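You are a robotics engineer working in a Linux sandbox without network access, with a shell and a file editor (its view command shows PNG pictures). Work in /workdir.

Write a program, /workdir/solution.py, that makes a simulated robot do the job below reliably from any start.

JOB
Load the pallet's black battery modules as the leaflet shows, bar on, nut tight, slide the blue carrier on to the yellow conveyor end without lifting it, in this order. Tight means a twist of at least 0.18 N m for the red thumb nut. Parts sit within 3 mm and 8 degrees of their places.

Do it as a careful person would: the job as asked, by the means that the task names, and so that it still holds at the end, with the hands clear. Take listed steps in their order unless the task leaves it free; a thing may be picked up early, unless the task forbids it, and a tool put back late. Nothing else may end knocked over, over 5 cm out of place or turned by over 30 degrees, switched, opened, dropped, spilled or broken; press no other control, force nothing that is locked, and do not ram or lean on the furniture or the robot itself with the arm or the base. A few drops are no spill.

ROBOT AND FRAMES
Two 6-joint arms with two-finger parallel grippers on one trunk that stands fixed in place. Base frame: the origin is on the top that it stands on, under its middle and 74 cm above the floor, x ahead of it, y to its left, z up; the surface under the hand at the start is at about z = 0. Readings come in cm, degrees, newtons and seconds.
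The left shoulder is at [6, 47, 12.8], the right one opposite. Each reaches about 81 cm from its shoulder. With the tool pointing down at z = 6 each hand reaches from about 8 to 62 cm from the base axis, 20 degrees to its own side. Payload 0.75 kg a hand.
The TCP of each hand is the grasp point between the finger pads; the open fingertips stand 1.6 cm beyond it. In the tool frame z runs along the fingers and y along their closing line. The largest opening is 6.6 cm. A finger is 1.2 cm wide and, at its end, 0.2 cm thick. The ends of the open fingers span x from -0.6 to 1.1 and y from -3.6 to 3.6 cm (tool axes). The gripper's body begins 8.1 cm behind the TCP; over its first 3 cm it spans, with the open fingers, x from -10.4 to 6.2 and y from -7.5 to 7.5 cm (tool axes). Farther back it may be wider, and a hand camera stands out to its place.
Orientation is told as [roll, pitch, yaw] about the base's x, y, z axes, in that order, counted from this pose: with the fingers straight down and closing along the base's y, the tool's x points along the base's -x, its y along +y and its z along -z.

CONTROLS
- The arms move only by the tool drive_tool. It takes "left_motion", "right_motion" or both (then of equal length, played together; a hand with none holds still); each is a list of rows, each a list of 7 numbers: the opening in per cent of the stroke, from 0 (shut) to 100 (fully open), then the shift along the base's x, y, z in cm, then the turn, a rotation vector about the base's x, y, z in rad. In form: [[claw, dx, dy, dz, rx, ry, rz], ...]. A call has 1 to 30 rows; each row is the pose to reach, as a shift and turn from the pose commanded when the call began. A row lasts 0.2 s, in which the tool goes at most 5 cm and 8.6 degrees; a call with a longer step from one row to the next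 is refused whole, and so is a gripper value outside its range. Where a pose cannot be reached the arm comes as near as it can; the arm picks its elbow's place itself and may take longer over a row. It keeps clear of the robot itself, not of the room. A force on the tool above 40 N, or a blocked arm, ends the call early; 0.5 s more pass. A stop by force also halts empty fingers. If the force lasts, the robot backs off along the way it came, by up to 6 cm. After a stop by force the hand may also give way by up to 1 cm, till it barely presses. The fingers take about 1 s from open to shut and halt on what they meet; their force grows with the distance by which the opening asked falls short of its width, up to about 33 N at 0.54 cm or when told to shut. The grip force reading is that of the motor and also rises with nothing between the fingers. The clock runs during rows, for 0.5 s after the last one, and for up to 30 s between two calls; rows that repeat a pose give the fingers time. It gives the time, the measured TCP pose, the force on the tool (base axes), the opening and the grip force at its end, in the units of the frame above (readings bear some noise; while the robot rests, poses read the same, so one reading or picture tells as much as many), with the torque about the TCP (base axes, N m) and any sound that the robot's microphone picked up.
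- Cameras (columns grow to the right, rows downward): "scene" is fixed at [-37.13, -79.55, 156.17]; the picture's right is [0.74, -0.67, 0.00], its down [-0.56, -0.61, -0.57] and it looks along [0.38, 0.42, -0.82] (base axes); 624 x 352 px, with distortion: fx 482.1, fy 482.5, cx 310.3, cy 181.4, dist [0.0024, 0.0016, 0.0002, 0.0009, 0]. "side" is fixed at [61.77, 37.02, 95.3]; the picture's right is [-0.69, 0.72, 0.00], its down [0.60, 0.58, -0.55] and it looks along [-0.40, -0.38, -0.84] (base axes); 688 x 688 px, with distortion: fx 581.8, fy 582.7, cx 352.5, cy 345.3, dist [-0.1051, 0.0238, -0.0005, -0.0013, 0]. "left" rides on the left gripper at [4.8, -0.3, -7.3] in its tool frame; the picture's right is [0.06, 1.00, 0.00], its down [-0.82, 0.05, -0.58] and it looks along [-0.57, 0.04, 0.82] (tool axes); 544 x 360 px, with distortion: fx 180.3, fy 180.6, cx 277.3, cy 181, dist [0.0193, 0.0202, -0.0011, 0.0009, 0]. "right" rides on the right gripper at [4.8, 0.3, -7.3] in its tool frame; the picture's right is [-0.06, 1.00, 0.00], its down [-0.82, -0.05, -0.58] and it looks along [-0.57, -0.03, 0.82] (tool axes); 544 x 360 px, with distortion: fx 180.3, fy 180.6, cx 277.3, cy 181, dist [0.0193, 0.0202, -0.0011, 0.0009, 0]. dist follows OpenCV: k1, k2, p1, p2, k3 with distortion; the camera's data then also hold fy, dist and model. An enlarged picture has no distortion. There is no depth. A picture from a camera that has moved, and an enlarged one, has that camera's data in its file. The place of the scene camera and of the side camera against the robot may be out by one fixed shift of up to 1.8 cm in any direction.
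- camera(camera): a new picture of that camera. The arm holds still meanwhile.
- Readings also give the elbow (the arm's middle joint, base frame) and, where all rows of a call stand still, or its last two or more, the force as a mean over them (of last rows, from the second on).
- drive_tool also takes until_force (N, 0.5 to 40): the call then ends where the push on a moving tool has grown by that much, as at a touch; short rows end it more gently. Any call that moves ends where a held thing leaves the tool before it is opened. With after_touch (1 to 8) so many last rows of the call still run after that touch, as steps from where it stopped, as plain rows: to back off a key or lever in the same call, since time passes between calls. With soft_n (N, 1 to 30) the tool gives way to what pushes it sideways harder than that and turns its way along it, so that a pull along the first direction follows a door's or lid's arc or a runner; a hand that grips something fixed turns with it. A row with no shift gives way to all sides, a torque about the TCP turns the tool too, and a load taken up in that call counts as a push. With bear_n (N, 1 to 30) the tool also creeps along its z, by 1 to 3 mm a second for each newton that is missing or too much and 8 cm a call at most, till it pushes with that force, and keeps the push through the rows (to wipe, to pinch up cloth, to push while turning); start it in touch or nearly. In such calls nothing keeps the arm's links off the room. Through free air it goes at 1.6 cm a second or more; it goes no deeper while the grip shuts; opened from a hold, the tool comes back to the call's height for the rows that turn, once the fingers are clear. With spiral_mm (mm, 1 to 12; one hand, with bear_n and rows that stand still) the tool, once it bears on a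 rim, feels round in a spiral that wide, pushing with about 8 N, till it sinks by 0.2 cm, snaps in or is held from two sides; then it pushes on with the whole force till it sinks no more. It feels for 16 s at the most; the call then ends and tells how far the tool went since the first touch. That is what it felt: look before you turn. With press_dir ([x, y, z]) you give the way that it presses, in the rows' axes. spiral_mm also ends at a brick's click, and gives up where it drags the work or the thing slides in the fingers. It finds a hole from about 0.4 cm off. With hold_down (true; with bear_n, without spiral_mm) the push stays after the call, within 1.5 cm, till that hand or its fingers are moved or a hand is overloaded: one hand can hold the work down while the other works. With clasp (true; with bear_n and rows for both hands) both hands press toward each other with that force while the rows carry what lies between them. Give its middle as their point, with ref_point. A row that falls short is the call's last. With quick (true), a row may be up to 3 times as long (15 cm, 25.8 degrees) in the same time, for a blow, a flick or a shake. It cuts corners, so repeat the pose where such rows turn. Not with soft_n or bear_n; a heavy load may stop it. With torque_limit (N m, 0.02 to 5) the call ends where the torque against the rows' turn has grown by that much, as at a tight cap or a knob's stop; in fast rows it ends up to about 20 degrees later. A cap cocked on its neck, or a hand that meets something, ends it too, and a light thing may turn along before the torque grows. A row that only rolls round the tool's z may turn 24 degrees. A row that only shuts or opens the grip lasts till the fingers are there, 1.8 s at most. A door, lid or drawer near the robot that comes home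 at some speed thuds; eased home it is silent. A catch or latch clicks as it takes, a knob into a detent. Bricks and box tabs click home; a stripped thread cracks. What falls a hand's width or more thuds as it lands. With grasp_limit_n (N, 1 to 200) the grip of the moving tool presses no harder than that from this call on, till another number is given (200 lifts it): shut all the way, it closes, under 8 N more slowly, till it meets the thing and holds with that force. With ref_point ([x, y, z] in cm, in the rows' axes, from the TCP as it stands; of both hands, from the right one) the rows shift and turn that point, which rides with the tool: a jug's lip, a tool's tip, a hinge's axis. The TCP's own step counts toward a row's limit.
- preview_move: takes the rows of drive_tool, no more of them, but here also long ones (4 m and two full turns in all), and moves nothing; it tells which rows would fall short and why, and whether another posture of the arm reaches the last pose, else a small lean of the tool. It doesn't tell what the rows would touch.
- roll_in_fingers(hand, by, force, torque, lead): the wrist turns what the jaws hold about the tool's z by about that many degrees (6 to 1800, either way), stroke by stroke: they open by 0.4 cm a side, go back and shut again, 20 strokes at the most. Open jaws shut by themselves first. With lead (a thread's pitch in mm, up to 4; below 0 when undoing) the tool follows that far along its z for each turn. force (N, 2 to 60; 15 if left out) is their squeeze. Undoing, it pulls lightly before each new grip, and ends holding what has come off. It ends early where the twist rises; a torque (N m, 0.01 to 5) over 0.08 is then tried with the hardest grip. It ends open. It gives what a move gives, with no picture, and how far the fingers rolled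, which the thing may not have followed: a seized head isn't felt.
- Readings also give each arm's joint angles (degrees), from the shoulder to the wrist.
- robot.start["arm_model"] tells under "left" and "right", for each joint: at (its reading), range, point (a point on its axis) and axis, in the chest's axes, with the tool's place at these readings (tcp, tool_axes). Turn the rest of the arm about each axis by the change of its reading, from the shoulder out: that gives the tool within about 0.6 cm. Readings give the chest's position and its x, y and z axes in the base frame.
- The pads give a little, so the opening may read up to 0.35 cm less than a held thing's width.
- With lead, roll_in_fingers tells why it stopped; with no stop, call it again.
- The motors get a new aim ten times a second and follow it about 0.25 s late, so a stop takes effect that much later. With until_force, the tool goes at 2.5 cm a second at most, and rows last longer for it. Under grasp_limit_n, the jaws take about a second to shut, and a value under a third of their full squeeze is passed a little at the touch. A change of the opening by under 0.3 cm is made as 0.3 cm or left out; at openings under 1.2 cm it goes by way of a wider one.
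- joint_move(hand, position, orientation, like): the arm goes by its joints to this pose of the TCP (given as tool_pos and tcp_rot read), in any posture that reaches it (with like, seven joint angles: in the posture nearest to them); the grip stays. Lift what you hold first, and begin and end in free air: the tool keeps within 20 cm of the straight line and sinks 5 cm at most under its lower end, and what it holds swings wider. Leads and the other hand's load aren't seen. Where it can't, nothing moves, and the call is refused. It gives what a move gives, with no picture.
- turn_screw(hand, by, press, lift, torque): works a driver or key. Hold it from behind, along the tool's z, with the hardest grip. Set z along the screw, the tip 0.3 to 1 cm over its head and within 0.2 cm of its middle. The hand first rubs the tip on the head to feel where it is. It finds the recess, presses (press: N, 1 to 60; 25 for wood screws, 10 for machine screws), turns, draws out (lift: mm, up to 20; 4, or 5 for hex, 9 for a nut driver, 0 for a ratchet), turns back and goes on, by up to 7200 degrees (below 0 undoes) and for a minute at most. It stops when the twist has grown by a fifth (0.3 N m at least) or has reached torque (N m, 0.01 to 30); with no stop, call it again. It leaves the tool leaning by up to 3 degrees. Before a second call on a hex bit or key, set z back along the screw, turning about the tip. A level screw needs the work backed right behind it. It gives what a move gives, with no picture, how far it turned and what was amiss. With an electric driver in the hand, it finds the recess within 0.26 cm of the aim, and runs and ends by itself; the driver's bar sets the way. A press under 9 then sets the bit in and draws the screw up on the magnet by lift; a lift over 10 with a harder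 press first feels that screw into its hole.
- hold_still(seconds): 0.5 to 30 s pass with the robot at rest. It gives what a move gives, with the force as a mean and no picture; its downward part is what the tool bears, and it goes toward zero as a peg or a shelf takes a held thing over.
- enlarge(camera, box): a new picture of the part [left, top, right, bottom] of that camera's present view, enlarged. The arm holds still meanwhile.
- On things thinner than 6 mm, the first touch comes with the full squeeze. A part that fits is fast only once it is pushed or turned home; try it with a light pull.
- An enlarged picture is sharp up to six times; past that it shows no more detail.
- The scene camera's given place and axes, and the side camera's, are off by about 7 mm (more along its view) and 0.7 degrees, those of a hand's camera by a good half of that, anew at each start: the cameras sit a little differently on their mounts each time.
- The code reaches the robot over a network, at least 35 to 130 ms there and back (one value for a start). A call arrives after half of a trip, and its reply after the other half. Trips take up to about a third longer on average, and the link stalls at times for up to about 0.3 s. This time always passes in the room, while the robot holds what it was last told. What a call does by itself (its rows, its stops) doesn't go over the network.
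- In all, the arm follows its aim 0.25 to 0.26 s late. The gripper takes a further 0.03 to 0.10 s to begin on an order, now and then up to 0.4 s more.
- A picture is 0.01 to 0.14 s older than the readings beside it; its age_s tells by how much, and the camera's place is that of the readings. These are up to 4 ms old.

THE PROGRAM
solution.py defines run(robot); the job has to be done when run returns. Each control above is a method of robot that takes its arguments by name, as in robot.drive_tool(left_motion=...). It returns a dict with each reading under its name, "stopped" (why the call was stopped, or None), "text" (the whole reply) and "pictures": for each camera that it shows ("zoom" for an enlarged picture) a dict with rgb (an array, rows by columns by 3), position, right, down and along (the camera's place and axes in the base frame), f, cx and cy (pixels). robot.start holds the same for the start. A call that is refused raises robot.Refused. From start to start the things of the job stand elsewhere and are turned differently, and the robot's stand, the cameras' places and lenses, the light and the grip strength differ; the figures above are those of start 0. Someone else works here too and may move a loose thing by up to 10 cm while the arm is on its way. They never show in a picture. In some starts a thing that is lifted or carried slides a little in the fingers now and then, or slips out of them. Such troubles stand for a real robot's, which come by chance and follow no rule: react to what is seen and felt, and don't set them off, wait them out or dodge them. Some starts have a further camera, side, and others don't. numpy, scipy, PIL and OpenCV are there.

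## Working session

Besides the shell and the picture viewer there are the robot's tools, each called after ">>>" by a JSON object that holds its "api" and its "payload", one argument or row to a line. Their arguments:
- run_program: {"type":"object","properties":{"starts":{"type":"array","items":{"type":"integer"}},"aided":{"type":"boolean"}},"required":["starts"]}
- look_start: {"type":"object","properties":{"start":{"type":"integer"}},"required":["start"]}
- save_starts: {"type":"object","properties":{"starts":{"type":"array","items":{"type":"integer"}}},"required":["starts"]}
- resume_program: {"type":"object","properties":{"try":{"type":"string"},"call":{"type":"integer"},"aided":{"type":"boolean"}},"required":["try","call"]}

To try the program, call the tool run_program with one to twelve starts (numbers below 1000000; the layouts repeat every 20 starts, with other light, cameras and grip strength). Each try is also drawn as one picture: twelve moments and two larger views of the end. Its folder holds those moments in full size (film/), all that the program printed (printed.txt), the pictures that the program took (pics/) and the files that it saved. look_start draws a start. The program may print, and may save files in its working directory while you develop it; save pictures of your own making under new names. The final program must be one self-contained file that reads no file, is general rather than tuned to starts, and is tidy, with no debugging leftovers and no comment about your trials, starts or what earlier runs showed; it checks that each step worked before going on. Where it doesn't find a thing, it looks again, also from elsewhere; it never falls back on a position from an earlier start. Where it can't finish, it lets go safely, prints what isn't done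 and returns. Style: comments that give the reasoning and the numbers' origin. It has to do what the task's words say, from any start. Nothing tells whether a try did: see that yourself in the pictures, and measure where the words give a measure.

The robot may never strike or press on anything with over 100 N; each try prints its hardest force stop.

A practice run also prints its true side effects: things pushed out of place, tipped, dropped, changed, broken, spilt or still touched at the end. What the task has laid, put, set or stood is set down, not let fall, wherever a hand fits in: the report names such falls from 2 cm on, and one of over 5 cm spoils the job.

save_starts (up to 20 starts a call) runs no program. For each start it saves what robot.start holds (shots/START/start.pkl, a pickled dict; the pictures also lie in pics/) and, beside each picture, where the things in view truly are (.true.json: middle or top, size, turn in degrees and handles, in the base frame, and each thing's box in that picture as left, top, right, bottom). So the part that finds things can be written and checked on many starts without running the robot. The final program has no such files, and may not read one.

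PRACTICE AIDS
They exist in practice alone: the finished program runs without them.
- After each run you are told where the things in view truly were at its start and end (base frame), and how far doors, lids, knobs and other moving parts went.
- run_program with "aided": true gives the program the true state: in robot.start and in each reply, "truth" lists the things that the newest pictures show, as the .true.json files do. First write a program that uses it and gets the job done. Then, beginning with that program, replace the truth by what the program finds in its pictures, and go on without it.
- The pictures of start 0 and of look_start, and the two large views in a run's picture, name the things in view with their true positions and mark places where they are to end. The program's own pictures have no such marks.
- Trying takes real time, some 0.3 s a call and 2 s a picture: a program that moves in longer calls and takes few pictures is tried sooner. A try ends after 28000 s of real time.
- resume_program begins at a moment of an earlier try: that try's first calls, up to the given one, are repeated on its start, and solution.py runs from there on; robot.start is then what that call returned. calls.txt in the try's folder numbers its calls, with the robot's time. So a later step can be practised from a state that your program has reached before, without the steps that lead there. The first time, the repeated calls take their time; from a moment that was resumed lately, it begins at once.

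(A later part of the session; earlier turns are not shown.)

>>> {"api": "run_program", "payload": {
  "starts": [213,214,215,216]
}}

```text
start 213: the program ran to its end; ended at 600 s after 405 calls; force stops 0; side effects: none; picture: runs/046_start213/film.png
truly, at the start (base frame, cm): compact battery module middle [41.4, 42.2, 8.3], turned -85.0 degrees; compact battery module middle [44.0, 35.9, 8.3], turned -37.0 degrees; compact battery module middle [46.2, 29.5, 8.3], turned -104.0 degrees; compact battery module middle [48.6, 23.1, 8.3], turned -72.0 degrees; compact battery module middle [33.1, 38.9, 8.3], turned -54.0 degrees; compact battery module middle [35.4, 32.5, 8.3], turned -64.0 degrees; compact battery module middle [38.0, 26.3, 8.3], turned -86.0 degrees; compact battery module middle [40.6, 19.9, 8.3], turned -96.0 degrees; hold-down bar middle [46.5, -18.3, 5.5], turned -94.0 degrees; red thumb nut middle [45.4, -34.7, 5.7], turned -94.0 degrees; blue carrier middle [32.5, -5.2, 10.4], turned -90.0 degrees; conveyor roller middle [32.5, -19.3, 3.0], turned to 0.0 degrees (shut 0.0, open 360.0); shallow cardboard tray middle [41.0, 31.0, 5.0], turned -69.0 degrees; quarter pallet middle [41.0, 31.0, 1.8], turned -69.0 degrees; conveyor roller middle [32.5, -24.3, 3.0], turned to 0.0 degrees (shut 0.0, open 360.0); conveyor roller middle [32.5, -29.4, 3.0], turned to 0.0 degrees (shut 0.0, open 360.0)
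truly, at the end (base frame, cm): compact battery module middle [28.5, -28.6, 9.7], turned -90.0 degrees; compact battery module middle [28.6, -41.8, 9.7], turned -89.0 degrees; compact battery module middle [36.5, -28.5, 9.7], turned -89.0 degrees; compact battery module middle [36.6, -41.8, 9.7], turned -87.0 degrees; compact battery module middle [28.5, -35.2, 9.7], turned -90.0 degrees; compact battery module middle [28.7, -48.5, 9.7], turned -90.0 degrees; compact battery module middle [36.6, -35.2, 9.7], turned -89.0 degrees; compact battery module middle [36.7, -48.4, 9.7], turned -91.0 degrees; hold-down bar middle [32.6, -38.5, 14.5], turned -89.0 degrees; red thumb nut middle [32.5, -38.5, 15.7], turned -130.0 degrees; blue carrier middle [32.5, -38.5, 10.4], turned -90.0 degrees; conveyor roller middle [32.5, -39.5, 3.0], turned to 558.2 degrees (shut 0.0, open 360.0); conveyor roller middle [32.5, -44.5, 3.0], turned to 329.0 degrees (shut 0.0, open 360.0); conveyor roller middle [32.5, -34.4, 3.0], turned to 788.9 degrees (shut 0.0, open 360.0); conveyor roller middle [32.5, -49.6, 3.0], turned to 98.4 degrees (shut 0.0, open 360.0); conveyor roller middle [32.5, -29.4, 3.0], turned to 1019.8 degrees (shut 0.0, open 360.0)
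truly, parts that move: conveyor roller turns from 0 (shut) to 360 (open) degrees: 0 at the start, 0 to 0 on the way, 0 at the end; conveyor roller turns from 0 (shut) to 360 (open) degrees: 0 at the start, 0 to 0 on the way, 0 at the end; conveyor roller turns from 0 (shut) to 360 (open) degrees: 0 at the start, 0 to 1019.9 on the way, 1019.8 at the end; conveyor roller turns from 0 (shut) to 360 (open) degrees: 0 at the start, 0 to 558.2 on the way, 558.2 at the end; conveyor roller turns from 0 (shut) to 360 (open) degrees: 0 at the start, 0 to 329 on the way, 329 at the end; conveyor roller turns from 0 (shut) to 360 (open) degrees: 0 at the start, 0 to 788.9 on the way, 788.9 at the end; conveyor roller turns from 0 (shut) to 360 (open) degrees: 0 at the start, 0 to 98.4 on the way, 98.4 at the end; conveyor roller turns from 0 (shut) to 360 (open) degrees: -0 at the start, -5.5 to 12.7 on the way, 12.7 at the end
Calibrated on 10 pictures, with a misfit of 0.9 sigma.
The module: it slipped out of the fingers.
The module: it slipped out of the fingers.
The nut is down on the bar, and tight with 0.27 N m.
The carrier stands on the yellow end, against the stop.

start 214: the program ran to its end; ended at 565 s after 380 calls; force stops 0; side effects: none; picture: runs/046_start214/film.png
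truly, at the start (base frame, cm): compact battery module middle [37.2, 28.0, 8.3], turned -130.0 degrees; compact battery module middle [34.6, 21.7, 8.3], turned -82.0 degrees; compact battery module middle [31.7, 15.6, 8.3], turned -149.0 degrees; compact battery module middle [28.9, 9.4, 8.3], turned -117.0 degrees; compact battery module middle [29.0, 31.5, 8.3], turned -99.0 degrees; compact battery module middle [26.2, 25.3, 8.3], turned -109.0 degrees; compact battery module middle [23.7, 19.1, 8.3], turned -131.0 degrees; compact battery module middle [20.9, 12.8, 8.3], turned -141.0 degrees; hold-down bar middle [46.3, -29.9, 5.5], turned -96.0 degrees; red thumb nut middle [44.7, -46.3, 5.7], turned -96.0 degrees; blue carrier middle [27.5, -15.2, 10.4], turned -90.0 degrees; shallow cardboard tray middle [29.1, 20.4, 5.0], turned -113.0 degrees; quarter pallet middle [29.1, 20.4, 1.8], turned -113.0 degrees; conveyor roller middle [27.5, -29.3, 3.0], turned to 0.0 degrees (shut 0.0, open 360.0); conveyor roller middle [27.5, -34.3, 3.0], turned to 0.0 degrees (shut 0.0, open 360.0); conveyor roller middle [27.5, -39.4, 3.0], turned to 0.0 degrees (shut 0.0, open 360.0)
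truly, at the end (base frame, cm): compact battery module middle [23.4, -45.3, 9.7], turned -90.0 degrees; compact battery module middle [23.5, -58.5, 9.7], turned -91.0 degrees; compact battery module middle [31.5, -45.3, 9.7], turned -90.0 degrees; compact battery module middle [31.4, -58.6, 9.7], turned -91.0 degrees; compact battery module middle [23.5, -38.7, 9.7], turned -90.0 degrees; compact battery module middle [23.4, -51.8, 9.7], turned -90.0 degrees; compact battery module middle [31.5, -38.7, 9.7], turned -90.0 degrees; compact battery module middle [31.4, -51.8, 9.7], turned -89.0 degrees; hold-down bar middle [27.4, -48.7, 14.5], turned -90.0 degrees; red thumb nut middle [27.4, -48.6, 15.7], turned -129.0 degrees; blue carrier middle [27.4, -48.6, 10.4], turned -90.0 degrees; conveyor roller middle [27.5, -39.4, 3.0], turned to 1019.7 degrees (shut 0.0, open 360.0); conveyor roller middle [27.5, -44.4, 3.0], turned to 788.2 degrees (shut 0.0, open 360.0); conveyor roller middle [27.5, -34.3, 3.0], turned to 1202.0 degrees (shut 0.0, open 360.0); conveyor roller middle [27.5, -49.5, 3.0], turned to 561.0 degrees (shut 0.0, open 360.0); conveyor roller middle [27.5, -29.3, 3.0], turned to 1204.8 degrees (shut 0.0, open 360.0)
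truly, parts that move: conveyor roller turns from 0 (shut) to 360 (open) degrees: 0 at the start, 0 to 1204.8 on the way, 1204.8 at the end; conveyor roller turns from 0 (shut) to 360 (open) degrees: 0 at the start, 0 to 1202 on the way, 1202 at the end; conveyor roller turns from 0 (shut) to 360 (open) degrees: 0 at the start, 0 to 1019.8 on the way, 1019.7 at the end; conveyor roller turns from 0 (shut) to 360 (open) degrees: 0 at the start, 0 to 788.3 on the way, 788.2 at the end; conveyor roller turns from 0 (shut) to 360 (open) degrees: 0 at the start, 0 to 561.1 on the way, 561 at the end; conveyor roller turns from 0 (shut) to 360 (open) degrees: -0 at the start, -3.9 to 9.7 on the way, 9.7 at the end; conveyor roller turns from 0 (shut) to 360 (open) degrees: -0 at the start, -9.2 to -0 on the way, -9.2 at the end; conveyor roller turns from 0 (shut) to 360 (open) degrees: -0 at the start, -0 to 15.2 on the way, 15.2 at the end
Calibrated on 10 pictures, with a misfit of 1.0 sigma.
The nut is down on the bar, and tight with 0.28 N m.
The carrier stands on the yellow end, against the stop.

start 215: the program ran to its end; ended at 609 s after 422 calls; force stops 0; side effects: none; picture: runs/046_start215/film.png
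truly, at the start (base frame, cm): compact battery module middle [20.7, 31.6, 8.3], turned -92.0 degrees; compact battery module middle [22.5, 25.0, 8.3], turned -44.0 degrees; compact battery module middle [23.9, 18.4, 8.3], turned -111.0 degrees; compact battery module middle [25.5, 11.8, 8.3], turned -79.0 degrees; compact battery module middle [12.0, 29.3, 8.3], turned -61.0 degrees; compact battery module middle [13.6, 22.7, 8.3], turned -71.0 degrees; compact battery module middle [15.5, 16.2, 8.3], turned -93.0 degrees; compact battery module middle [17.2, 9.6, 8.3], turned -103.0 degrees; hold-down bar middle [43.0, -29.4, 5.5], turned -89.0 degrees; red thumb nut middle [43.3, -45.9, 5.7], turned -89.0 degrees; blue carrier middle [27.5, -15.2, 10.4], turned -90.0 degrees; shallow cardboard tray middle [18.9, 20.6, 5.0], turned -75.0 degrees; conveyor roller middle [27.5, -29.3, 3.0], turned to 0.0 degrees (shut 0.0, open 360.0); quarter pallet middle [18.9, 20.6, 1.8], turned -75.0 degrees; conveyor roller middle [27.5, -34.3, 3.0], turned to 0.0 degrees (shut 0.0, open 360.0); conveyor roller middle [27.5, -39.4, 3.0], turned to 0.0 degrees (shut 0.0, open 360.0)
truly, at the end (base frame, cm): compact battery module middle [23.4, -38.6, 9.7], turned -90.0 degrees; compact battery module middle [23.4, -51.8, 9.7], turned -89.0 degrees; compact battery module middle [31.4, -45.2, 9.7], turned -90.0 degrees; compact battery module middle [31.4, -58.5, 9.7], turned -90.0 degrees; compact battery module middle [23.5, -45.2, 9.7], turned -90.0 degrees; compact battery module middle [23.5, -58.5, 9.7], turned -90.0 degrees; compact battery module middle [31.5, -38.6, 9.7], turned -90.0 degrees; compact battery module middle [31.4, -51.8, 9.7], turned -89.0 degrees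; hold-down bar middle [27.4, -48.5, 14.5], turned -90.0 degrees; red thumb nut middle [27.4, -48.6, 15.7], turned -131.0 degrees; blue carrier middle [27.4, -48.6, 10.4], turned -90.0 degrees; conveyor roller middle [27.5, -39.4, 3.0], turned to 1024.2 degrees (shut 0.0, open 360.0); conveyor roller middle [27.5, -44.4, 3.0], turned to 791.4 degrees (shut 0.0, open 360.0); conveyor roller middle [27.5, -34.3, 3.0], turned to 1204.2 degrees (shut 0.0, open 360.0); conveyor roller middle [27.5, -49.5, 3.0], turned to 560.7 degrees (shut 0.0, open 360.0); conveyor roller middle [27.5, -29.3, 3.0], turned to 1208.3 degrees (shut 0.0, open 360.0)
truly, parts that move: conveyor roller turns from 0 (shut) to 360 (open) degrees: 0 at the start, 0 to 1208.3 on the way, 1208.3 at the end; conveyor roller turns from 0 (shut) to 360 (open) degrees: 0 at the start, 0 to 1204.2 on the way, 1204.2 at the end; conveyor roller turns from 0 (shut) to 360 (open) degrees: 0 at the start, 0 to 1024.3 on the way, 1024.2 at the end; conveyor roller turns from 0 (shut) to 360 (open) degrees: 0 at the start, 0 to 791.5 on the way, 791.4 at the end; conveyor roller turns from 0 (shut) to 360 (open) degrees: 0 at the start, 0 to 560.8 on the way, 560.7 at the end; conveyor roller turns from 0 (shut) to 360 (open) degrees: -0 at the start, -12.1 to 3.8 on the way, 0.4 at the end; conveyor roller turns from 0 (shut) to 360 (open) degrees: -0 at the start, -8.6 to 7.3 on the way, -8.6 at the end; conveyor roller turns from 0 (shut) to 360 (open) degrees: -0 at the start, -0 to 16.8 on the way, 16.8 at the end
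Calibrated on 10 pictures, with a misfit of 0.8 sigma.
The module: it slipped out of the fingers.
The module: it slipped out of the fingers.
The nut is down on the bar, and tight with 0.29 N m.
The carrier stands on the yellow end, against the stop.

start 216: the program ran to its end; ended at 606 s after 387 calls; force stops 0; side effects: none; picture: runs/046_start216/film.png
truly, at the start (base frame, cm): compact battery module middle [29.9, 29.7, 8.3], turned -119.0 degrees; compact battery module middle [28.5, 23.0, 8.3], turned -71.0 degrees; compact battery module middle [26.8, 16.5, 8.3], turned -138.0 degrees; compact battery module middle [25.2, 9.8, 8.3], turned -106.0 degrees; compact battery module middle [21.1, 31.6, 8.3], turned -88.0 degrees; compact battery module middle [19.6, 25.0, 8.3], turned -98.0 degrees; compact battery module middle [18.3, 18.4, 8.3], turned -120.0 degrees; compact battery module middle [16.8, 11.7, 8.3], turned -130.0 degrees; hold-down bar middle [48.9, -40.3, 5.5], turned -89.0 degrees; red thumb nut middle [49.2, -56.8, 5.7], turned -89.0 degrees; blue carrier middle [32.5, -15.2, 10.4], turned -90.0 degrees; shallow cardboard tray middle [23.3, 20.7, 5.0], turned -103.0 degrees; conveyor roller middle [32.5, -29.3, 3.0], turned to 0.0 degrees (shut 0.0, open 360.0); quarter pallet middle [23.3, 20.7, 1.8], turned -103.0 degrees; conveyor roller middle [32.5, -34.3, 3.0], turned to 0.0 degrees (shut 0.0, open 360.0); conveyor roller middle [32.5, -39.4, 3.0], turned to 0.0 degrees (shut 0.0, open 360.0)
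truly, at the end (base frame, cm): compact battery module middle [28.5, -45.4, 9.7], turned -90.0 degrees; compact battery module middle [36.5, -38.7, 9.7], turned -89.0 degrees; compact battery module middle [36.5, -45.3, 9.7], turned -90.0 degrees; compact battery module middle [36.6, -58.6, 9.7], turned -90.0 degrees; compact battery module middle [28.5, -38.8, 9.7], turned -90.0 degrees; compact battery module middle [28.5, -51.9, 9.7], turned -90.0 degrees; compact battery module middle [28.6, -58.6, 9.7], turned -89.0 degrees; compact battery module middle [36.5, -51.9, 9.7], turned -90.0 degrees; hold-down bar middle [32.5, -48.6, 14.5], turned -90.0 degrees; red thumb nut middle [32.5, -48.6, 15.7], turned -128.0 degrees; blue carrier middle [32.5, -48.6, 10.4], turned -90.0 degrees; conveyor roller middle [32.5, -39.4, 3.0], turned to 1022.2 degrees (shut 0.0, open 360.0); conveyor roller middle [32.5, -44.4, 3.0], turned to 790.8 degrees (shut 0.0, open 360.0); conveyor roller middle [32.5, -34.3, 3.0], turned to 1203.2 degrees (shut 0.0, open 360.0); conveyor roller middle [32.5, -49.5, 3.0], turned to 559.3 degrees (shut 0.0, open 360.0); conveyor roller middle [32.5, -29.3, 3.0], turned to 1206.4 degrees (shut 0.0, open 360.0)
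truly, parts that move: conveyor roller turns from 0 (shut) to 360 (open) degrees: 0 at the start, 0 to 1206.4 on the way, 1206.4 at the end; conveyor roller turns from 0 (shut) to 360 (open) degrees: 0 at the start, 0 to 1203.2 on the way, 1203.2 at the end; conveyor roller turns from 0 (shut) to 360 (open) degrees: 0 at the start, 0 to 1022.3 on the way, 1022.2 at the end; conveyor roller turns from 0 (shut) to 360 (open) degrees: 0 at the start, 0 to 790.8 on the way, 790.8 at the end; conveyor roller turns from 0 (shut) to 360 (open) degrees: 0 at the start, 0 to 559.4 on the way, 559.3 at the end; conveyor roller turns from 0 (shut) to 360 (open) degrees: -0 at the start, -9.1 to 6 on the way, 1.1 at the end; conveyor roller turns from 0 (shut) to 360 (open) degrees: -0 at the start, -0 to 21.7 on the way, 21.7 at the end; conveyor roller turns from 0 (shut) to 360 (open) degrees: -0 at the start, -0 to 22.4 on the way, 22.4 at the end
Calibrated on 10 pictures, with a misfit of 0.6 sigma.
The nut is down on the bar, and tight with 0.27 N m.
The carrier stands on the yellow end, against the stop.
```

>>> {"api": "run_program", "payload": {
  "starts": [217,218,219,220]
}}

```text
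start 217: the program ran to its end; ended at 565 s after 385 calls; force stops 0; side effects: none; picture: runs/047_start217/film.png
truly, at the start (base frame, cm): compact battery module middle [26.1, 28.7, 8.3], turned -117.0 degrees; compact battery module middle [25.0, 22.0, 8.3], turned -68.0 degrees; compact battery module middle [23.6, 15.5, 8.3], turned -136.0 degrees; compact battery module middle [22.4, 8.7, 8.3], turned -103.0 degrees; compact battery module middle [17.3, 30.2, 8.3], turned -86.0 degrees; compact battery module middle [16.0, 23.6, 8.3], turned -95.0 degrees; compact battery module middle [15.0, 16.9, 8.3], turned -117.0 degrees; compact battery module middle [13.9, 10.1, 8.3], turned -127.0 degrees; hold-down bar middle [47.4, -29.3, 5.5], turned -86.0 degrees; red thumb nut middle [48.5, -45.8, 5.7], turned -86.0 degrees; blue carrier middle [32.5, -15.2, 10.4], turned -90.0 degrees; shallow cardboard tray middle [20.0, 19.5, 5.0], turned -100.0 degrees; conveyor roller middle [32.5, -29.3, 3.0], turned to 0.0 degrees (shut 0.0, open 360.0); quarter pallet middle [20.0, 19.5, 1.8], turned -100.0 degrees; conveyor roller middle [32.5, -34.3, 3.0], turned to 0.0 degrees (shut 0.0, open 360.0); conveyor roller middle [32.5, -39.4, 3.0], turned to 0.0 degrees (shut 0.0, open 360.0)
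truly, at the end (base frame, cm): compact battery module middle [28.6, -45.2, 9.7], turned -90.0 degrees; compact battery module middle [36.6, -38.6, 9.7], turned -90.0 degrees; compact battery module middle [36.6, -51.8, 9.7], turned -90.0 degrees; compact battery module middle [36.6, -58.4, 9.7], turned -89.0 degrees; compact battery module middle [28.7, -38.7, 9.7], turned -90.0 degrees; compact battery module middle [28.7, -51.9, 9.7], turned -90.0 degrees; compact battery module middle [28.6, -58.5, 9.7], turned -90.0 degrees; compact battery module middle [36.6, -45.2, 9.7], turned -90.0 degrees; hold-down bar middle [32.7, -48.6, 14.5], turned -90.0 degrees; red thumb nut middle [32.6, -48.6, 15.7], turned -122.0 degrees; blue carrier middle [32.6, -48.6, 10.4], turned -90.0 degrees; conveyor roller middle [32.5, -39.4, 3.0], turned to 1018.8 degrees (shut 0.0, open 360.0); conveyor roller middle [32.5, -44.4, 3.0], turned to 788.0 degrees (shut 0.0, open 360.0); conveyor roller middle [32.5, -34.3, 3.0], turned to 1204.1 degrees (shut 0.0, open 360.0); conveyor roller middle [32.5, -49.5, 3.0], turned to 559.4 degrees (shut 0.0, open 360.0); conveyor roller middle [32.5, -29.3, 3.0], turned to 1205.3 degrees (shut 0.0, open 360.0)
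truly, parts that move: conveyor roller turns from 0 (shut) to 360 (open) degrees: 0 at the start, 0 to 1205.3 on the way, 1205.3 at the end; conveyor roller turns from 0 (shut) to 360 (open) degrees: 0 at the start, 0 to 1204.1 on the way, 1204.1 at the end; conveyor roller turns from 0 (shut) to 360 (open) degrees: 0 at the start, 0 to 1018.8 on the way, 1018.8 at the end; conveyor roller turns from 0 (shut) to 360 (open) degrees: 0 at the start, 0 to 788.1 on the way, 788 at the end; conveyor roller turns from 0 (shut) to 360 (open) degrees: 0 at the start, 0 to 559.4 on the way, 559.4 at the end; conveyor roller turns from 0 (shut) to 360 (open) degrees: -0 at the start, -9.2 to 5.5 on the way, 5.5 at the end; conveyor roller turns from 0 (shut) to 360 (open) degrees: -0 at the start, -9.3 to 5.4 on the way, 5.4 at the end; conveyor roller turns from 0 (shut) to 360 (open) degrees: -0 at the start, -0 to 17.1 on the way, 17.1 at the end
Calibrated on 10 pictures, with a misfit of 1.3 sigma.
The nut is down on the bar, and tight with 0.27 N m.
The carrier stands on the yellow end, against the stop.

start 218: the program ran to its end; ended at 592 s after 399 calls; force stops 0; side effects: none; picture: runs/047_start218/film.png
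truly, at the start (base frame, cm): compact battery module middle [34.7, 32.7, 8.3], turned -103.0 degrees; compact battery module middle [35.2, 25.9, 8.3], turned -55.0 degrees; compact battery module middle [35.3, 19.2, 8.3], turned -122.0 degrees; compact battery module middle [35.7, 12.4, 8.3], turned -90.0 degrees; compact battery module middle [25.7, 32.1, 8.3], turned -72.0 degrees; compact battery module middle [26.1, 25.3, 8.3], turned -82.0 degrees; compact battery module middle [26.6, 18.6, 8.3], turned -104.0 degrees; compact battery module middle [27.1, 11.7, 8.3], turned -114.0 degrees; hold-down bar middle [48.6, -31.2, 5.5], turned -100.0 degrees; red thumb nut middle [45.7, -47.4, 5.7], turned -100.0 degrees; blue carrier middle [32.5, -15.2, 10.4], turned -90.0 degrees; shallow cardboard tray middle [30.9, 22.2, 5.0], turned -86.0 degrees; quarter pallet middle [30.9, 22.2, 1.8], turned -86.0 degrees; conveyor roller middle [32.5, -29.3, 3.0], turned to 0.0 degrees (shut 0.0, open 360.0); conveyor roller middle [32.5, -34.3, 3.0], turned to 0.0 degrees (shut 0.0, open 360.0); conveyor roller middle [32.5, -39.4, 3.0], turned to 0.0 degrees (shut 0.0, open 360.0)
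truly, at the end (base frame, cm): compact battery module middle [28.6, -38.8, 9.7], turned -90.0 degrees; compact battery module middle [28.7, -52.0, 9.7], turned -90.0 degrees; compact battery module middle [36.6, -45.4, 9.7], turned -90.0 degrees; compact battery module middle [36.7, -58.5, 9.7], turned -90.0 degrees; compact battery module middle [28.6, -45.4, 9.7], turned -90.0 degrees; compact battery module middle [28.6, -58.6, 9.7], turned -90.0 degrees; compact battery module middle [36.6, -38.8, 9.7], turned -90.0 degrees; compact battery module middle [36.7, -52.0, 9.7], turned -90.0 degrees; hold-down bar middle [32.7, -48.7, 14.5], turned -90.0 degrees; red thumb nut middle [32.6, -48.6, 15.7], turned -143.0 degrees; blue carrier middle [32.6, -48.6, 10.4], turned -90.0 degrees; conveyor roller middle [32.5, -39.4, 3.0], turned to 1020.1 degrees (shut 0.0, open 360.0); conveyor roller middle [32.5, -44.4, 3.0], turned to 790.8 degrees (shut 0.0, open 360.0); conveyor roller middle [32.5, -34.3, 3.0], turned to 1201.9 degrees (shut 0.0, open 360.0); conveyor roller middle [32.5, -49.5, 3.0], turned to 560.3 degrees (shut 0.0, open 360.0); conveyor roller middle [32.5, -29.3, 3.0], turned to 1200.9 degrees (shut 0.0, open 360.0)
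truly, parts that move: conveyor roller turns from 0 (shut) to 360 (open) degrees: 0 at the start, 0 to 1200.9 on the way, 1200.9 at the end; conveyor roller turns from 0 (shut) to 360 (open) degrees: 0 at the start, 0 to 1201.9 on the way, 1201.9 at the end; conveyor roller turns from 0 (shut) to 360 (open) degrees: 0 at the start, 0 to 1020.1 on the way, 1020.1 at the end; conveyor roller turns from 0 (shut) to 360 (open) degrees: 0 at the start, 0 to 790.8 on the way, 790.8 at the end; conveyor roller turns from 0 (shut) to 360 (open) degrees: 0 at the start, 0 to 560.3 on the way, 560.3 at the end; conveyor roller turns from 0 (shut) to 360 (open) degrees: -0 at the start, -0 to 19.4 on the way, 19.4 at the end; conveyor roller turns from 0 (shut) to 360 (open) degrees: -0 at the start, -0 to 19.7 on the way, 19.7 at the end; conveyor roller turns from 0 (shut) to 360 (open) degrees: 3.8 at the start, -8.5 to 4 on the way, 4 at the end
Calibrated on 10 pictures, with a misfit of 0.7 sigma.
The nut is down on the bar, and tight with 0.29 N m.
The carrier stands on the yellow end, against the stop.

start 219: the program ran to its end; ended at 529 s after 365 calls; force stops 0; side effects: none; picture: runs/047_start219/film.png
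truly, at the start (base frame, cm): compact battery module middle [50.3, 36.9, 8.3], turned -111.0 degrees; compact battery module middle [49.9, 30.1, 8.3], turned -62.0 degrees; compact battery module middle [49.2, 23.4, 8.3], turned -130.0 degrees; compact battery module middle [48.6, 16.6, 8.3], turned -98.0 degrees; compact battery module middle [41.4, 37.5, 8.3], turned -80.0 degrees; compact battery module middle [40.8, 30.7, 8.3], turned -89.0 degrees; compact battery module middle [40.5, 24.0, 8.3], turned -111.0 degrees; compact battery module middle [40.0, 17.1, 8.3], turned -122.0 degrees; hold-down bar middle [48.9, -16.9, 5.5], turned -87.0 degrees; red thumb nut middle [49.8, -33.4, 5.7], turned -87.0 degrees; blue carrier middle [32.5, -5.2, 10.4], turned -90.0 degrees; conveyor roller middle [32.5, -19.3, 3.0], turned to 0.0 degrees (shut 0.0, open 360.0); conveyor roller middle [32.5, -24.3, 3.0], turned to 0.0 degrees (shut 0.0, open 360.0); conveyor roller middle [32.5, -29.4, 3.0], turned to 0.0 degrees (shut 0.0, open 360.0); conveyor roller middle [32.5, -34.4, 3.0], turned to 0.0 degrees (shut 0.0, open 360.0); bar rest middle [49.1, -20.9, 2.5], turned -87.0 degrees
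truly, at the end (base frame, cm): compact battery module middle [28.5, -28.7, 9.7], turned -90.0 degrees; compact battery module middle [28.5, -42.0, 9.7], turned -90.0 degrees; compact battery module middle [36.5, -28.7, 9.7], turned -90.0 degrees; compact battery module middle [36.7, -41.9, 9.7], turned -90.0 degrees; compact battery module middle [28.6, -35.4, 9.7], turned -90.0 degrees; compact battery module middle [28.6, -48.6, 9.7], turned -90.0 degrees; compact battery module middle [36.6, -35.4, 9.7], turned -90.0 degrees; compact battery module middle [36.6, -48.6, 9.7], turned -91.0 degrees; hold-down bar middle [32.6, -38.7, 14.5], turned -90.0 degrees; red thumb nut middle [32.6, -38.6, 15.7], turned -128.0 degrees; blue carrier middle [32.6, -38.6, 10.4], turned -90.0 degrees; conveyor roller middle [32.5, -39.5, 3.0], turned to 558.9 degrees (shut 0.0, open 360.0); conveyor roller middle [32.5, -44.5, 3.0], turned to 330.9 degrees (shut 0.0, open 360.0); conveyor roller middle [32.5, -34.4, 3.0], turned to 792.5 degrees (shut 0.0, open 360.0); conveyor roller middle [32.5, -49.6, 3.0], turned to 99.5 degrees (shut 0.0, open 360.0); conveyor roller middle [32.5, -29.4, 3.0], turned to 1024.3 degrees (shut 0.0, open 360.0)
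truly, parts that move: conveyor roller turns from 0 (shut) to 360 (open) degrees: 0 at the start, 0 to 14 on the way, 14 at the end; conveyor roller turns from 0 (shut) to 360 (open) degrees: 0 at the start, 0 to 0 on the way, 0 at the end; conveyor roller turns from 0 (shut) to 360 (open) degrees: 0 at the start, 0 to 1024.3 on the way, 1024.3 at the end; conveyor roller turns from 0 (shut) to 360 (open) degrees: 0 at the start, 0 to 792.6 on the way, 792.5 at the end; conveyor roller turns from 0 (shut) to 360 (open) degrees: 0 at the start, 0 to 559.1 on the way, 558.9 at the end; conveyor roller turns from 0 (shut) to 360 (open) degrees: 0 at the start, 0 to 330.9 on the way, 330.9 at the end; conveyor roller turns from 0 (shut) to 360 (open) degrees: 0 at the start, 0 to 99.5 on the way, 99.5 at the end; conveyor roller turns from 0 (shut) to 360 (open) degrees: -0 at the start, -10.1 to 10.6 on the way, 10.6 at the end
Calibrated on 10 pictures, with a misfit of 0.8 sigma.
The nut is down on the bar, and tight with 0.28 N m.
The carrier stands on the yellow end, against the stop.

start 220: the program ran to its end; ended at 568 s after 390 calls; force stops 0; side effects: none; picture: runs/047_start220/film.png
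truly, at the start (base frame, cm): compact battery module middle [40.2, 34.3, 8.3], turned -109.0 degrees; compact battery module middle [40.0, 27.5, 8.3], turned -60.0 degrees; compact battery module middle [39.5, 20.8, 8.3], turned -128.0 degrees; compact battery module middle [39.2, 14.0, 8.3], turned -95.0 degrees; compact battery module middle [31.2, 34.6, 8.3], turned -78.0 degrees; compact battery module middle [30.9, 27.8, 8.3], turned -87.0 degrees; compact battery module middle [30.8, 21.1, 8.3], turned -109.0 degrees; compact battery module middle [30.6, 14.2, 8.3], turned -119.0 degrees; hold-down bar middle [42.7, -28.5, 5.5], turned -83.0 degrees; red thumb nut middle [44.7, -44.9, 5.7], turned -83.0 degrees; blue carrier middle [27.5, -10.2, 10.4], turned -90.0 degrees; shallow cardboard tray middle [35.3, 24.3, 5.0], turned -92.0 degrees; conveyor roller middle [27.5, -24.3, 3.0], turned to 0.0 degrees (shut 0.0, open 360.0); quarter pallet middle [35.3, 24.3, 1.8], turned -92.0 degrees; conveyor roller middle [27.5, -29.3, 3.0], turned to 0.0 degrees (shut 0.0, open 360.0); conveyor roller middle [27.5, -34.4, 3.0], turned to 0.0 degrees (shut 0.0, open 360.0)
truly, at the end (base frame, cm): compact battery module middle [23.7, -33.7, 9.7], turned -90.0 degrees; compact battery module middle [23.7, -46.9, 9.7], turned -90.0 degrees; compact battery module middle [31.7, -33.8, 9.7], turned -91.0 degrees; compact battery module middle [31.7, -46.9, 9.7], turned -89.0 degrees; compact battery module middle [23.7, -40.3, 9.7], turned -90.0 degrees; compact battery module middle [23.7, -53.5, 9.7], turned -90.0 degrees; compact battery module middle [31.7, -40.3, 9.7], turned -90.0 degrees; compact battery module middle [31.7, -53.5, 9.7], turned -90.0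 degrees; hold-down bar middle [27.7, -43.6, 14.5], turned -90.0 degrees; red thumb nut middle [27.6, -43.6, 15.7], turned -128.0 degrees; blue carrier middle [27.6, -43.6, 10.4], turned -90.0 degrees; conveyor roller middle [27.5, -39.4, 3.0], turned to 791.4 degrees (shut 0.0, open 360.0); conveyor roller middle [27.5, -44.5, 3.0], turned to 561.4 degrees (shut 0.0, open 360.0); conveyor roller middle [27.5, -34.4, 3.0], turned to 1022.1 degrees (shut 0.0, open 360.0); conveyor roller middle [27.5, -49.5, 3.0], turned to 329.9 degrees (shut 0.0, open 360.0); conveyor roller middle [27.5, -29.3, 3.0], turned to 1204.1 degrees (shut 0.0, open 360.0)
truly, parts that move: conveyor roller turns from 0 (shut) to 360 (open) degrees: 0 at the start, -1.7 to 7 on the way, -1.7 at the end; conveyor roller turns from 0 (shut) to 360 (open) degrees: 0 at the start, 0 to 1204.1 on the way, 1204.1 at the end; conveyor roller turns from 0 (shut) to 360 (open) degrees: 0 at the start, 0 to 1022.1 on the way, 1022.1 at the end; conveyor roller turns from 0 (shut) to 360 (open) degrees: 0 at the start, 0 to 791.4 on the way, 791.4 at the end; conveyor roller turns from 0 (shut) to 360 (open) degrees: 0 at the start, 0 to 561.4 on the way, 561.4 at the end; conveyor roller turns from 0 (shut) to 360 (open) degrees: 0 at the start, 0 to 329.9 on the way, 329.9 at the end; conveyor roller turns from 0 (shut) to 360 (open) degrees: -0 at the start, -0 to 64.1 on the way, 64.1 at the end; conveyor roller turns from 0 (shut) to 360 (open) degrees: -0 at the start, -0 to 63 on the way, 63 at the end
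Calibrated on 10 pictures, with a misfit of 0.9 sigma.
The nut is down on the bar, and tight with 0.29 N m.
The carrier stands on the yellow end, against the stop.
```

>>> {"api": "run_program", "payload": {
  "starts": [221,222,223,224]
}}

```text
start 221: the program ran to its end; ended at 597 s after 398 calls; force stops 0; side effects: none; picture: runs/048_start221/film.png
truly, at the start (base frame, cm): compact battery module middle [34.0, 31.6, 8.3], turned -104.0 degrees; compact battery module middle [34.4, 24.8, 8.3], turned -56.0 degrees; compact battery module middle [34.4, 18.1, 8.3], turned -123.0 degrees; compact battery module middle [34.7, 11.2, 8.3], turned -91.0 degrees; compact battery module middle [25.0, 31.1, 8.3], turned -73.0 degrees; compact battery module middle [25.2, 24.3, 8.3], turned -83.0 degrees; compact battery module middle [25.7, 17.6, 8.3], turned -105.0 degrees; compact battery module middle [26.1, 10.7, 8.3], turned -115.0 degrees; hold-down bar middle [46.5, -39.4, 5.5], turned -85.0 degrees; red thumb nut middle [47.9, -55.9, 5.7], turned -85.0 degrees; blue carrier middle [32.5, -15.2, 10.4], turned -90.0 degrees; shallow cardboard tray middle [30.0, 21.2, 5.0], turned -87.0 degrees; quarter pallet middle [30.0, 21.2, 1.8], turned -87.0 degrees; conveyor roller middle [32.5, -29.3, 3.0], turned to 0.0 degrees (shut 0.0, open 360.0); conveyor roller middle [32.5, -34.3, 3.0], turned to 0.0 degrees (shut 0.0, open 360.0); conveyor roller middle [32.5, -39.4, 3.0], turned to 0.0 degrees (shut 0.0, open 360.0)
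truly, at the end (base frame, cm): compact battery module middle [28.7, -38.7, 9.7], turned -91.0 degrees; compact battery module middle [28.6, -51.8, 9.7], turned -89.0 degrees; compact battery module middle [36.6, -45.2, 9.7], turned -90.0 degrees; compact battery module middle [36.6, -58.4, 9.7], turned -90.0 degrees; compact battery module middle [28.6, -45.2, 9.7], turned -90.0 degrees; compact battery module middle [28.7, -58.5, 9.7], turned -90.0 degrees; compact battery module middle [36.6, -38.6, 9.7], turned -90.0 degrees; compact battery module middle [36.6, -51.8, 9.7], turned -90.0 degrees; hold-down bar middle [32.6, -48.6, 14.5], turned -90.0 degrees; red thumb nut middle [32.6, -48.6, 15.7], turned -127.0 degrees; blue carrier middle [32.6, -48.6, 10.4], turned -90.0 degrees; conveyor roller middle [32.5, -39.4, 3.0], turned to 1018.3 degrees (shut 0.0, open 360.0); conveyor roller middle [32.5, -44.4, 3.0], turned to 786.2 degrees (shut 0.0, open 360.0); conveyor roller middle [32.5, -34.3, 3.0], turned to 1203.4 degrees (shut 0.0, open 360.0); conveyor roller middle [32.5, -49.5, 3.0], turned to 558.1 degrees (shut 0.0, open 360.0); conveyor roller middle [32.5, -29.3, 3.0], turned to 1205.0 degrees (shut 0.0, open 360.0)
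truly, parts that move: conveyor roller turns from 0 (shut) to 360 (open) degrees: 0 at the start, 0 to 1205 on the way, 1205 at the end; conveyor roller turns from 0 (shut) to 360 (open) degrees: 0 at the start, 0 to 1203.4 on the way, 1203.4 at the end; conveyor roller turns from 0 (shut) to 360 (open) degrees: 0 at the start, 0 to 1018.3 on the way, 1018.3 at the end; conveyor roller turns from 0 (shut) to 360 (open) degrees: 0 at the start, 0 to 786.2 on the way, 786.2 at the end; conveyor roller turns from 0 (shut) to 360 (open) degrees: 0 at the start, 0 to 558.2 on the way, 558.1 at the end; conveyor roller turns from 0 (shut) to 360 (open) degrees: -0 at the start, -0 to 12 on the way, 7.5 at the end; conveyor roller turns from 0 (shut) to 360 (open) degrees: -0 at the start, -9.2 to 2.8 on the way, -1.7 at the end; conveyor roller turns from 0 (shut) to 360 (open) degrees: -0 at the start, -0 to 10.4 on the way, 10.4 at the end
Calibrated on 10 pictures, with a misfit of 0.7 sigma.
The nut is down on the bar, and tight with 0.28 N m.
The carrier stands on the yellow end, against the stop.

start 222: the program ran to its end; ended at 585 s after 392 calls; force stops 0; side effects: none; picture: runs/048_start222/film.png
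truly, at the start (base frame, cm): compact battery module middle [25.6, 31.1, 8.3], turned -96.0 degrees; compact battery module middle [27.0, 24.4, 8.3], turned -47.0 degrees; compact battery module middle [28.0, 17.8, 8.3], turned -115.0 degrees; compact battery module middle [29.3, 11.0, 8.3], turned -82.0 degrees; compact battery module middle [16.8, 29.3, 8.3], turned -65.0 degrees; compact battery module middle [18.0, 22.6, 8.3], turned -74.0 degrees; compact battery module middle [19.5, 16.1, 8.3], turned -96.0 degrees; compact battery module middle [20.8, 9.3, 8.3], turned -106.0 degrees; hold-down bar middle [49.8, -35.8, 5.5], turned -97.0 degrees; red thumb nut middle [47.6, -52.2, 5.7], turned -97.0 degrees; blue carrier middle [32.5, -15.2, 10.4], turned -90.0 degrees; shallow cardboard tray middle [23.2, 20.2, 5.0], turned -79.0 degrees; conveyor roller middle [32.5, -29.3, 3.0], turned to 0.0 degrees (shut 0.0, open 360.0); quarter pallet middle [23.2, 20.2, 1.8], turned -79.0 degrees; conveyor roller middle [32.5, -34.3, 3.0], turned to 0.0 degrees (shut 0.0, open 360.0); conveyor roller middle [32.5, -39.4, 3.0], turned to 0.0 degrees (shut 0.0, open 360.0)
truly, at the end (base frame, cm): compact battery module middle [28.6, -38.7, 9.7], turned -90.0 degrees; compact battery module middle [28.5, -51.8, 9.7], turned -90.0 degrees; compact battery module middle [36.6, -45.3, 9.7], turned -90.0 degrees; compact battery module middle [36.4, -58.5, 9.7], turned -91.0 degrees; compact battery module middle [28.4, -45.3, 9.7], turned -89.0 degrees; compact battery module middle [28.5, -58.4, 9.7], turned -89.0 degrees; compact battery module middle [36.6, -38.7, 9.7], turned -90.0 degrees; compact battery module middle [36.5, -51.8, 9.7], turned -90.0 degrees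; hold-down bar middle [32.5, -48.6, 14.5], turned -90.0 degrees; red thumb nut middle [32.5, -48.6, 15.7], turned -142.0 degrees; blue carrier middle [32.5, -48.6, 10.4], turned -90.0 degrees; conveyor roller middle [32.5, -39.4, 3.0], turned to 1020.7 degrees (shut 0.0, open 360.0); conveyor roller middle [32.5, -44.4, 3.0], turned to 789.9 degrees (shut 0.0, open 360.0); conveyor roller middle [32.5, -34.3, 3.0], turned to 1204.5 degrees (shut 0.0, open 360.0); conveyor roller middle [32.5, -49.5, 3.0], turned to 559.2 degrees (shut 0.0, open 360.0); conveyor roller middle [32.5, -29.3, 3.0], turned to 1205.5 degrees (shut 0.0, open 360.0)
truly, parts that move: conveyor roller turns from 0 (shut) to 360 (open) degrees: 0 at the start, 0 to 1205.5 on the way, 1205.5 at the end; conveyor roller turns from 0 (shut) to 360 (open) degrees: 0 at the start, 0 to 1204.5 on the way, 1204.5 at the end; conveyor roller turns from 0 (shut) to 360 (open) degrees: 0 at the start, 0 to 1020.7 on the way, 1020.7 at the end; conveyor roller turns from 0 (shut) to 360 (open) degrees: 0 at the start, 0 to 789.9 on the way, 789.9 at the end; conveyor roller turns from 0 (shut) to 360 (open) degrees: 0 at the start, 0 to 559.3 on the way, 559.2 at the end; conveyor roller turns from 0 (shut) to 360 (open) degrees: -0 at the start, -0.1 to 13.7 on the way, 13.7 at the end; conveyor roller turns from 0 (shut) to 360 (open) degrees: -0 at the start, -9.2 to 0.9 on the way, -9.2 at the end; conveyor roller turns from 0 (shut) to 360 (open) degrees: -0 at the start, -0 to 17.9 on the way, 17.9 at the end
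Calibrated on 10 pictures, with a misfit of 0.8 sigma.
The nut is down on the bar, and tight with 0.28 N m.
The carrier stands on the yellow end, against the stop.

start 223: the program ran to its end; ended at 499 s after 337 calls; force stops 0; side effects: none; picture: runs/048_start223/film.png
truly, at the start (base frame, cm): compact battery module middle [41.3, 40.9, 8.3], turned -130.0 degrees; compact battery module middle [38.8, 34.6, 8.3], turned -81.0 degrees; compact battery module middle [35.9, 28.6, 8.3], turned -149.0 degrees; compact battery module middle [33.2, 22.3, 8.3], turned -116.0 degrees; compact battery module middle [33.1, 44.4, 8.3], turned -99.0 degrees; compact battery module middle [30.3, 38.2, 8.3], turned -108.0 degrees; compact battery module middle [27.9, 31.9, 8.3], turned -130.0 degrees; compact battery module middle [25.2, 25.6, 8.3], turned -140.0 degrees; hold-down bar middle [44.7, -27.3, 5.5], turned -90.0 degrees; red thumb nut middle [44.8, -43.8, 5.7], turned -90.0 degrees; blue carrier middle [27.5, -0.2, 10.4], turned -90.0 degrees; shallow cardboard tray middle [33.2, 33.3, 5.0], turned -113.0 degrees; quarter pallet middle [33.2, 33.3, 1.8], turned -113.0 degrees; conveyor roller middle [27.5, -14.3, 3.0], turned to 0.0 degrees (shut 0.0, open 360.0); conveyor roller middle [27.5, -19.3, 3.0], turned to 0.0 degrees (shut 0.0, open 360.0); conveyor roller middle [27.5, -24.4, 3.0], turned to 0.0 degrees (shut 0.0, open 360.0)
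truly, at the end (base frame, cm): compact battery module middle [23.4, -30.4, 9.7], turned -90.0 degrees; compact battery module middle [23.3, -43.6, 9.7], turned -90.0 degrees; compact battery module middle [31.3, -30.3, 9.7], turned -90.0 degrees; compact battery module middle [31.3, -43.5, 9.7], turned -90.0 degrees; compact battery module middle [23.4, -23.8, 9.7], turned -90.0 degrees; compact battery module middle [23.3, -37.0, 9.7], turned -91.0 degrees; compact battery module middle [31.3, -23.8, 9.7], turned -90.0 degrees; compact battery module middle [31.3, -37.0, 9.7], turned -90.0 degrees; hold-down bar middle [27.3, -33.6, 14.5], turned -90.0 degrees; red thumb nut middle [27.3, -33.6, 15.7], turned -121.0 degrees; blue carrier middle [27.3, -33.6, 10.4], turned -90.0 degrees; conveyor roller middle [27.5, -39.5, 3.0], turned to 331.8 degrees (shut 0.0, open 360.0); conveyor roller middle [27.5, -44.6, 3.0], turned to 99.7 degrees (shut 0.0, open 360.0); conveyor roller middle [27.5, -34.5, 3.0], turned to 563.3 degrees (shut 0.0, open 360.0); shallow cardboard tray middle [33.2, 33.3, 5.0], turned -113.0 degrees; conveyor roller middle [27.5, -29.4, 3.0], turned to 794.4 degrees (shut 0.0, open 360.0)
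truly, parts that move: conveyor roller turns from 0 (shut) to 360 (open) degrees: 0 at the start, 0 to 0 on the way, 0 at the end; conveyor roller turns from 0 (shut) to 360 (open) degrees: 0 at the start, 0 to 0 on the way, 0 at the end; conveyor roller turns from 0 (shut) to 360 (open) degrees: 0 at the start, 0 to 1025.7 on the way, 1025.7 at the end; conveyor roller turns from 0 (shut) to 360 (open) degrees: 0 at the start, 0 to 331.8 on the way, 331.8 at the end; conveyor roller turns from 0 (shut) to 360 (open) degrees: 0 at the start, 0 to 99.8 on the way, 99.7 at the end; conveyor roller turns from 0 (shut) to 360 (open) degrees: 0 at the start, 0 to 563.4 on the way, 563.3 at the end; conveyor roller turns from 0 (shut) to 360 (open) degrees: 0 at the start, 0 to 794.4 on the way, 794.4 at the end; conveyor roller turns from 0 (shut) to 360 (open) degrees: 21.2 at the start, 11.1 to 21.7 on the way, 21.7 at the end
Calibrated on 10 pictures, with a misfit of 0.9 sigma.
The nut is down on the bar, and tight with 0.27 N m.
The carrier stands on the yellow end, against the stop.

start 224: the program ran to its end; ended at 860 s after 529 calls; force stops 0; side effects: none; picture: runs/048_start224/film.png
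truly, at the start (base frame, cm): compact battery module middle [23.0, 31.3, 8.3], turned -84.0 degrees; compact battery module middle [25.7, 25.1, 8.3], turned -36.0 degrees; compact battery module middle [28.0, 18.7, 8.3], turned -103.0 degrees; compact battery module middle [30.6, 12.4, 8.3], turned -71.0 degrees; compact battery module middle [14.7, 27.8, 8.3], turned -53.0 degrees; compact battery module middle [17.2, 21.5, 8.3], turned -63.0 degrees; compact battery module middle [20.0, 15.4, 8.3], turned -85.0 degrees; compact battery module middle [22.6, 9.0, 8.3], turned -95.0 degrees; hold-down bar middle [48.4, -36.5, 5.5], turned -93.0 degrees; red thumb nut middle [47.4, -53.0, 5.7], turned -93.0 degrees; blue carrier middle [32.5, -15.2, 10.4], turned -90.0 degrees; conveyor roller middle [32.5, -29.3, 3.0], turned to 0.0 degrees (shut 0.0, open 360.0); shallow cardboard tray middle [22.8, 20.2, 5.0], turned -67.0 degrees; conveyor roller middle [32.5, -34.3, 3.0], turned to 0.0 degrees (shut 0.0, open 360.0); quarter pallet middle [22.8, 20.2, 1.8], turned -67.0 degrees; conveyor roller middle [32.5, -39.4, 3.0], turned to 0.0 degrees (shut 0.0, open 360.0)
truly, at the end (base frame, cm): compact battery module middle [28.3, -45.4, 9.7], turned -90.0 degrees; compact battery module middle [28.3, -51.9, 9.7], turned -90.0 degrees; compact battery module middle [36.4, -45.2, 9.7], turned -91.0 degrees; compact battery module middle [36.3, -51.9, 9.7], turned -90.0 degrees; compact battery module middle [28.5, -38.7, 9.7], turned -90.0 degrees; compact battery module middle [28.3, -58.5, 9.7], turned -89.0 degrees; compact battery module middle [36.4, -38.8, 9.7], turned -89.0 degrees; compact battery module middle [36.3, -58.5, 9.7], turned -89.0 degrees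; hold-down bar middle [32.4, -48.7, 14.5], turned -90.0 degrees; red thumb nut middle [32.4, -48.6, 15.7], turned -129.0 degrees; blue carrier middle [32.4, -48.6, 10.4], turned -90.0 degrees; conveyor roller middle [32.5, -39.4, 3.0], turned to 1024.0 degrees (shut 0.0, open 360.0); conveyor roller middle [32.5, -44.4, 3.0], turned to 793.1 degrees (shut 0.0, open 360.0); conveyor roller middle [32.5, -34.3, 3.0], turned to 1203.8 degrees (shut 0.0, open 360.0); conveyor roller middle [32.5, -49.5, 3.0], turned to 562.1 degrees (shut 0.0, open 360.0); conveyor roller middle [32.5, -29.3, 3.0], turned to 1205.9 degrees (shut 0.0, open 360.0)
truly, parts that move: conveyor roller turns from 0 (shut) to 360 (open) degrees: 0 at the start, 0 to 1205.9 on the way, 1205.9 at the end; conveyor roller turns from 0 (shut) to 360 (open) degrees: 0 at the start, 0 to 1203.8 on the way, 1203.8 at the end; conveyor roller turns from 0 (shut) to 360 (open) degrees: 0 at the start, 0 to 1024 on the way, 1024 at the end; conveyor roller turns from 0 (shut) to 360 (open) degrees: 0 at the start, 0 to 793.2 on the way, 793.1 at the end; conveyor roller turns from 0 (shut) to 360 (open) degrees: 0 at the start, 0 to 562.1 on the way, 562.1 at the end; conveyor roller turns from 0 (shut) to 360 (open) degrees: -0 at the start, -0 to 11.8 on the way, 1.1 at the end; conveyor roller turns from 0 (shut) to 360 (open) degrees: -0 at the start, -5.4 to 5.4 on the way, -5.4 at the end; conveyor roller turns from 0 (shut) to 360 (open) degrees: -0 at the start, -0 to 11.6 on the way, 11.6 at the end
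Calibrated on 10 pictures, with a misfit of 1.0 sigma.
The module: it slipped out of the fingers.
The module: it sits askew in the fingers.
The nut is down on the bar, and tight with 0.27 N m.
The carrier stands on the yellow end, against the stop.
```

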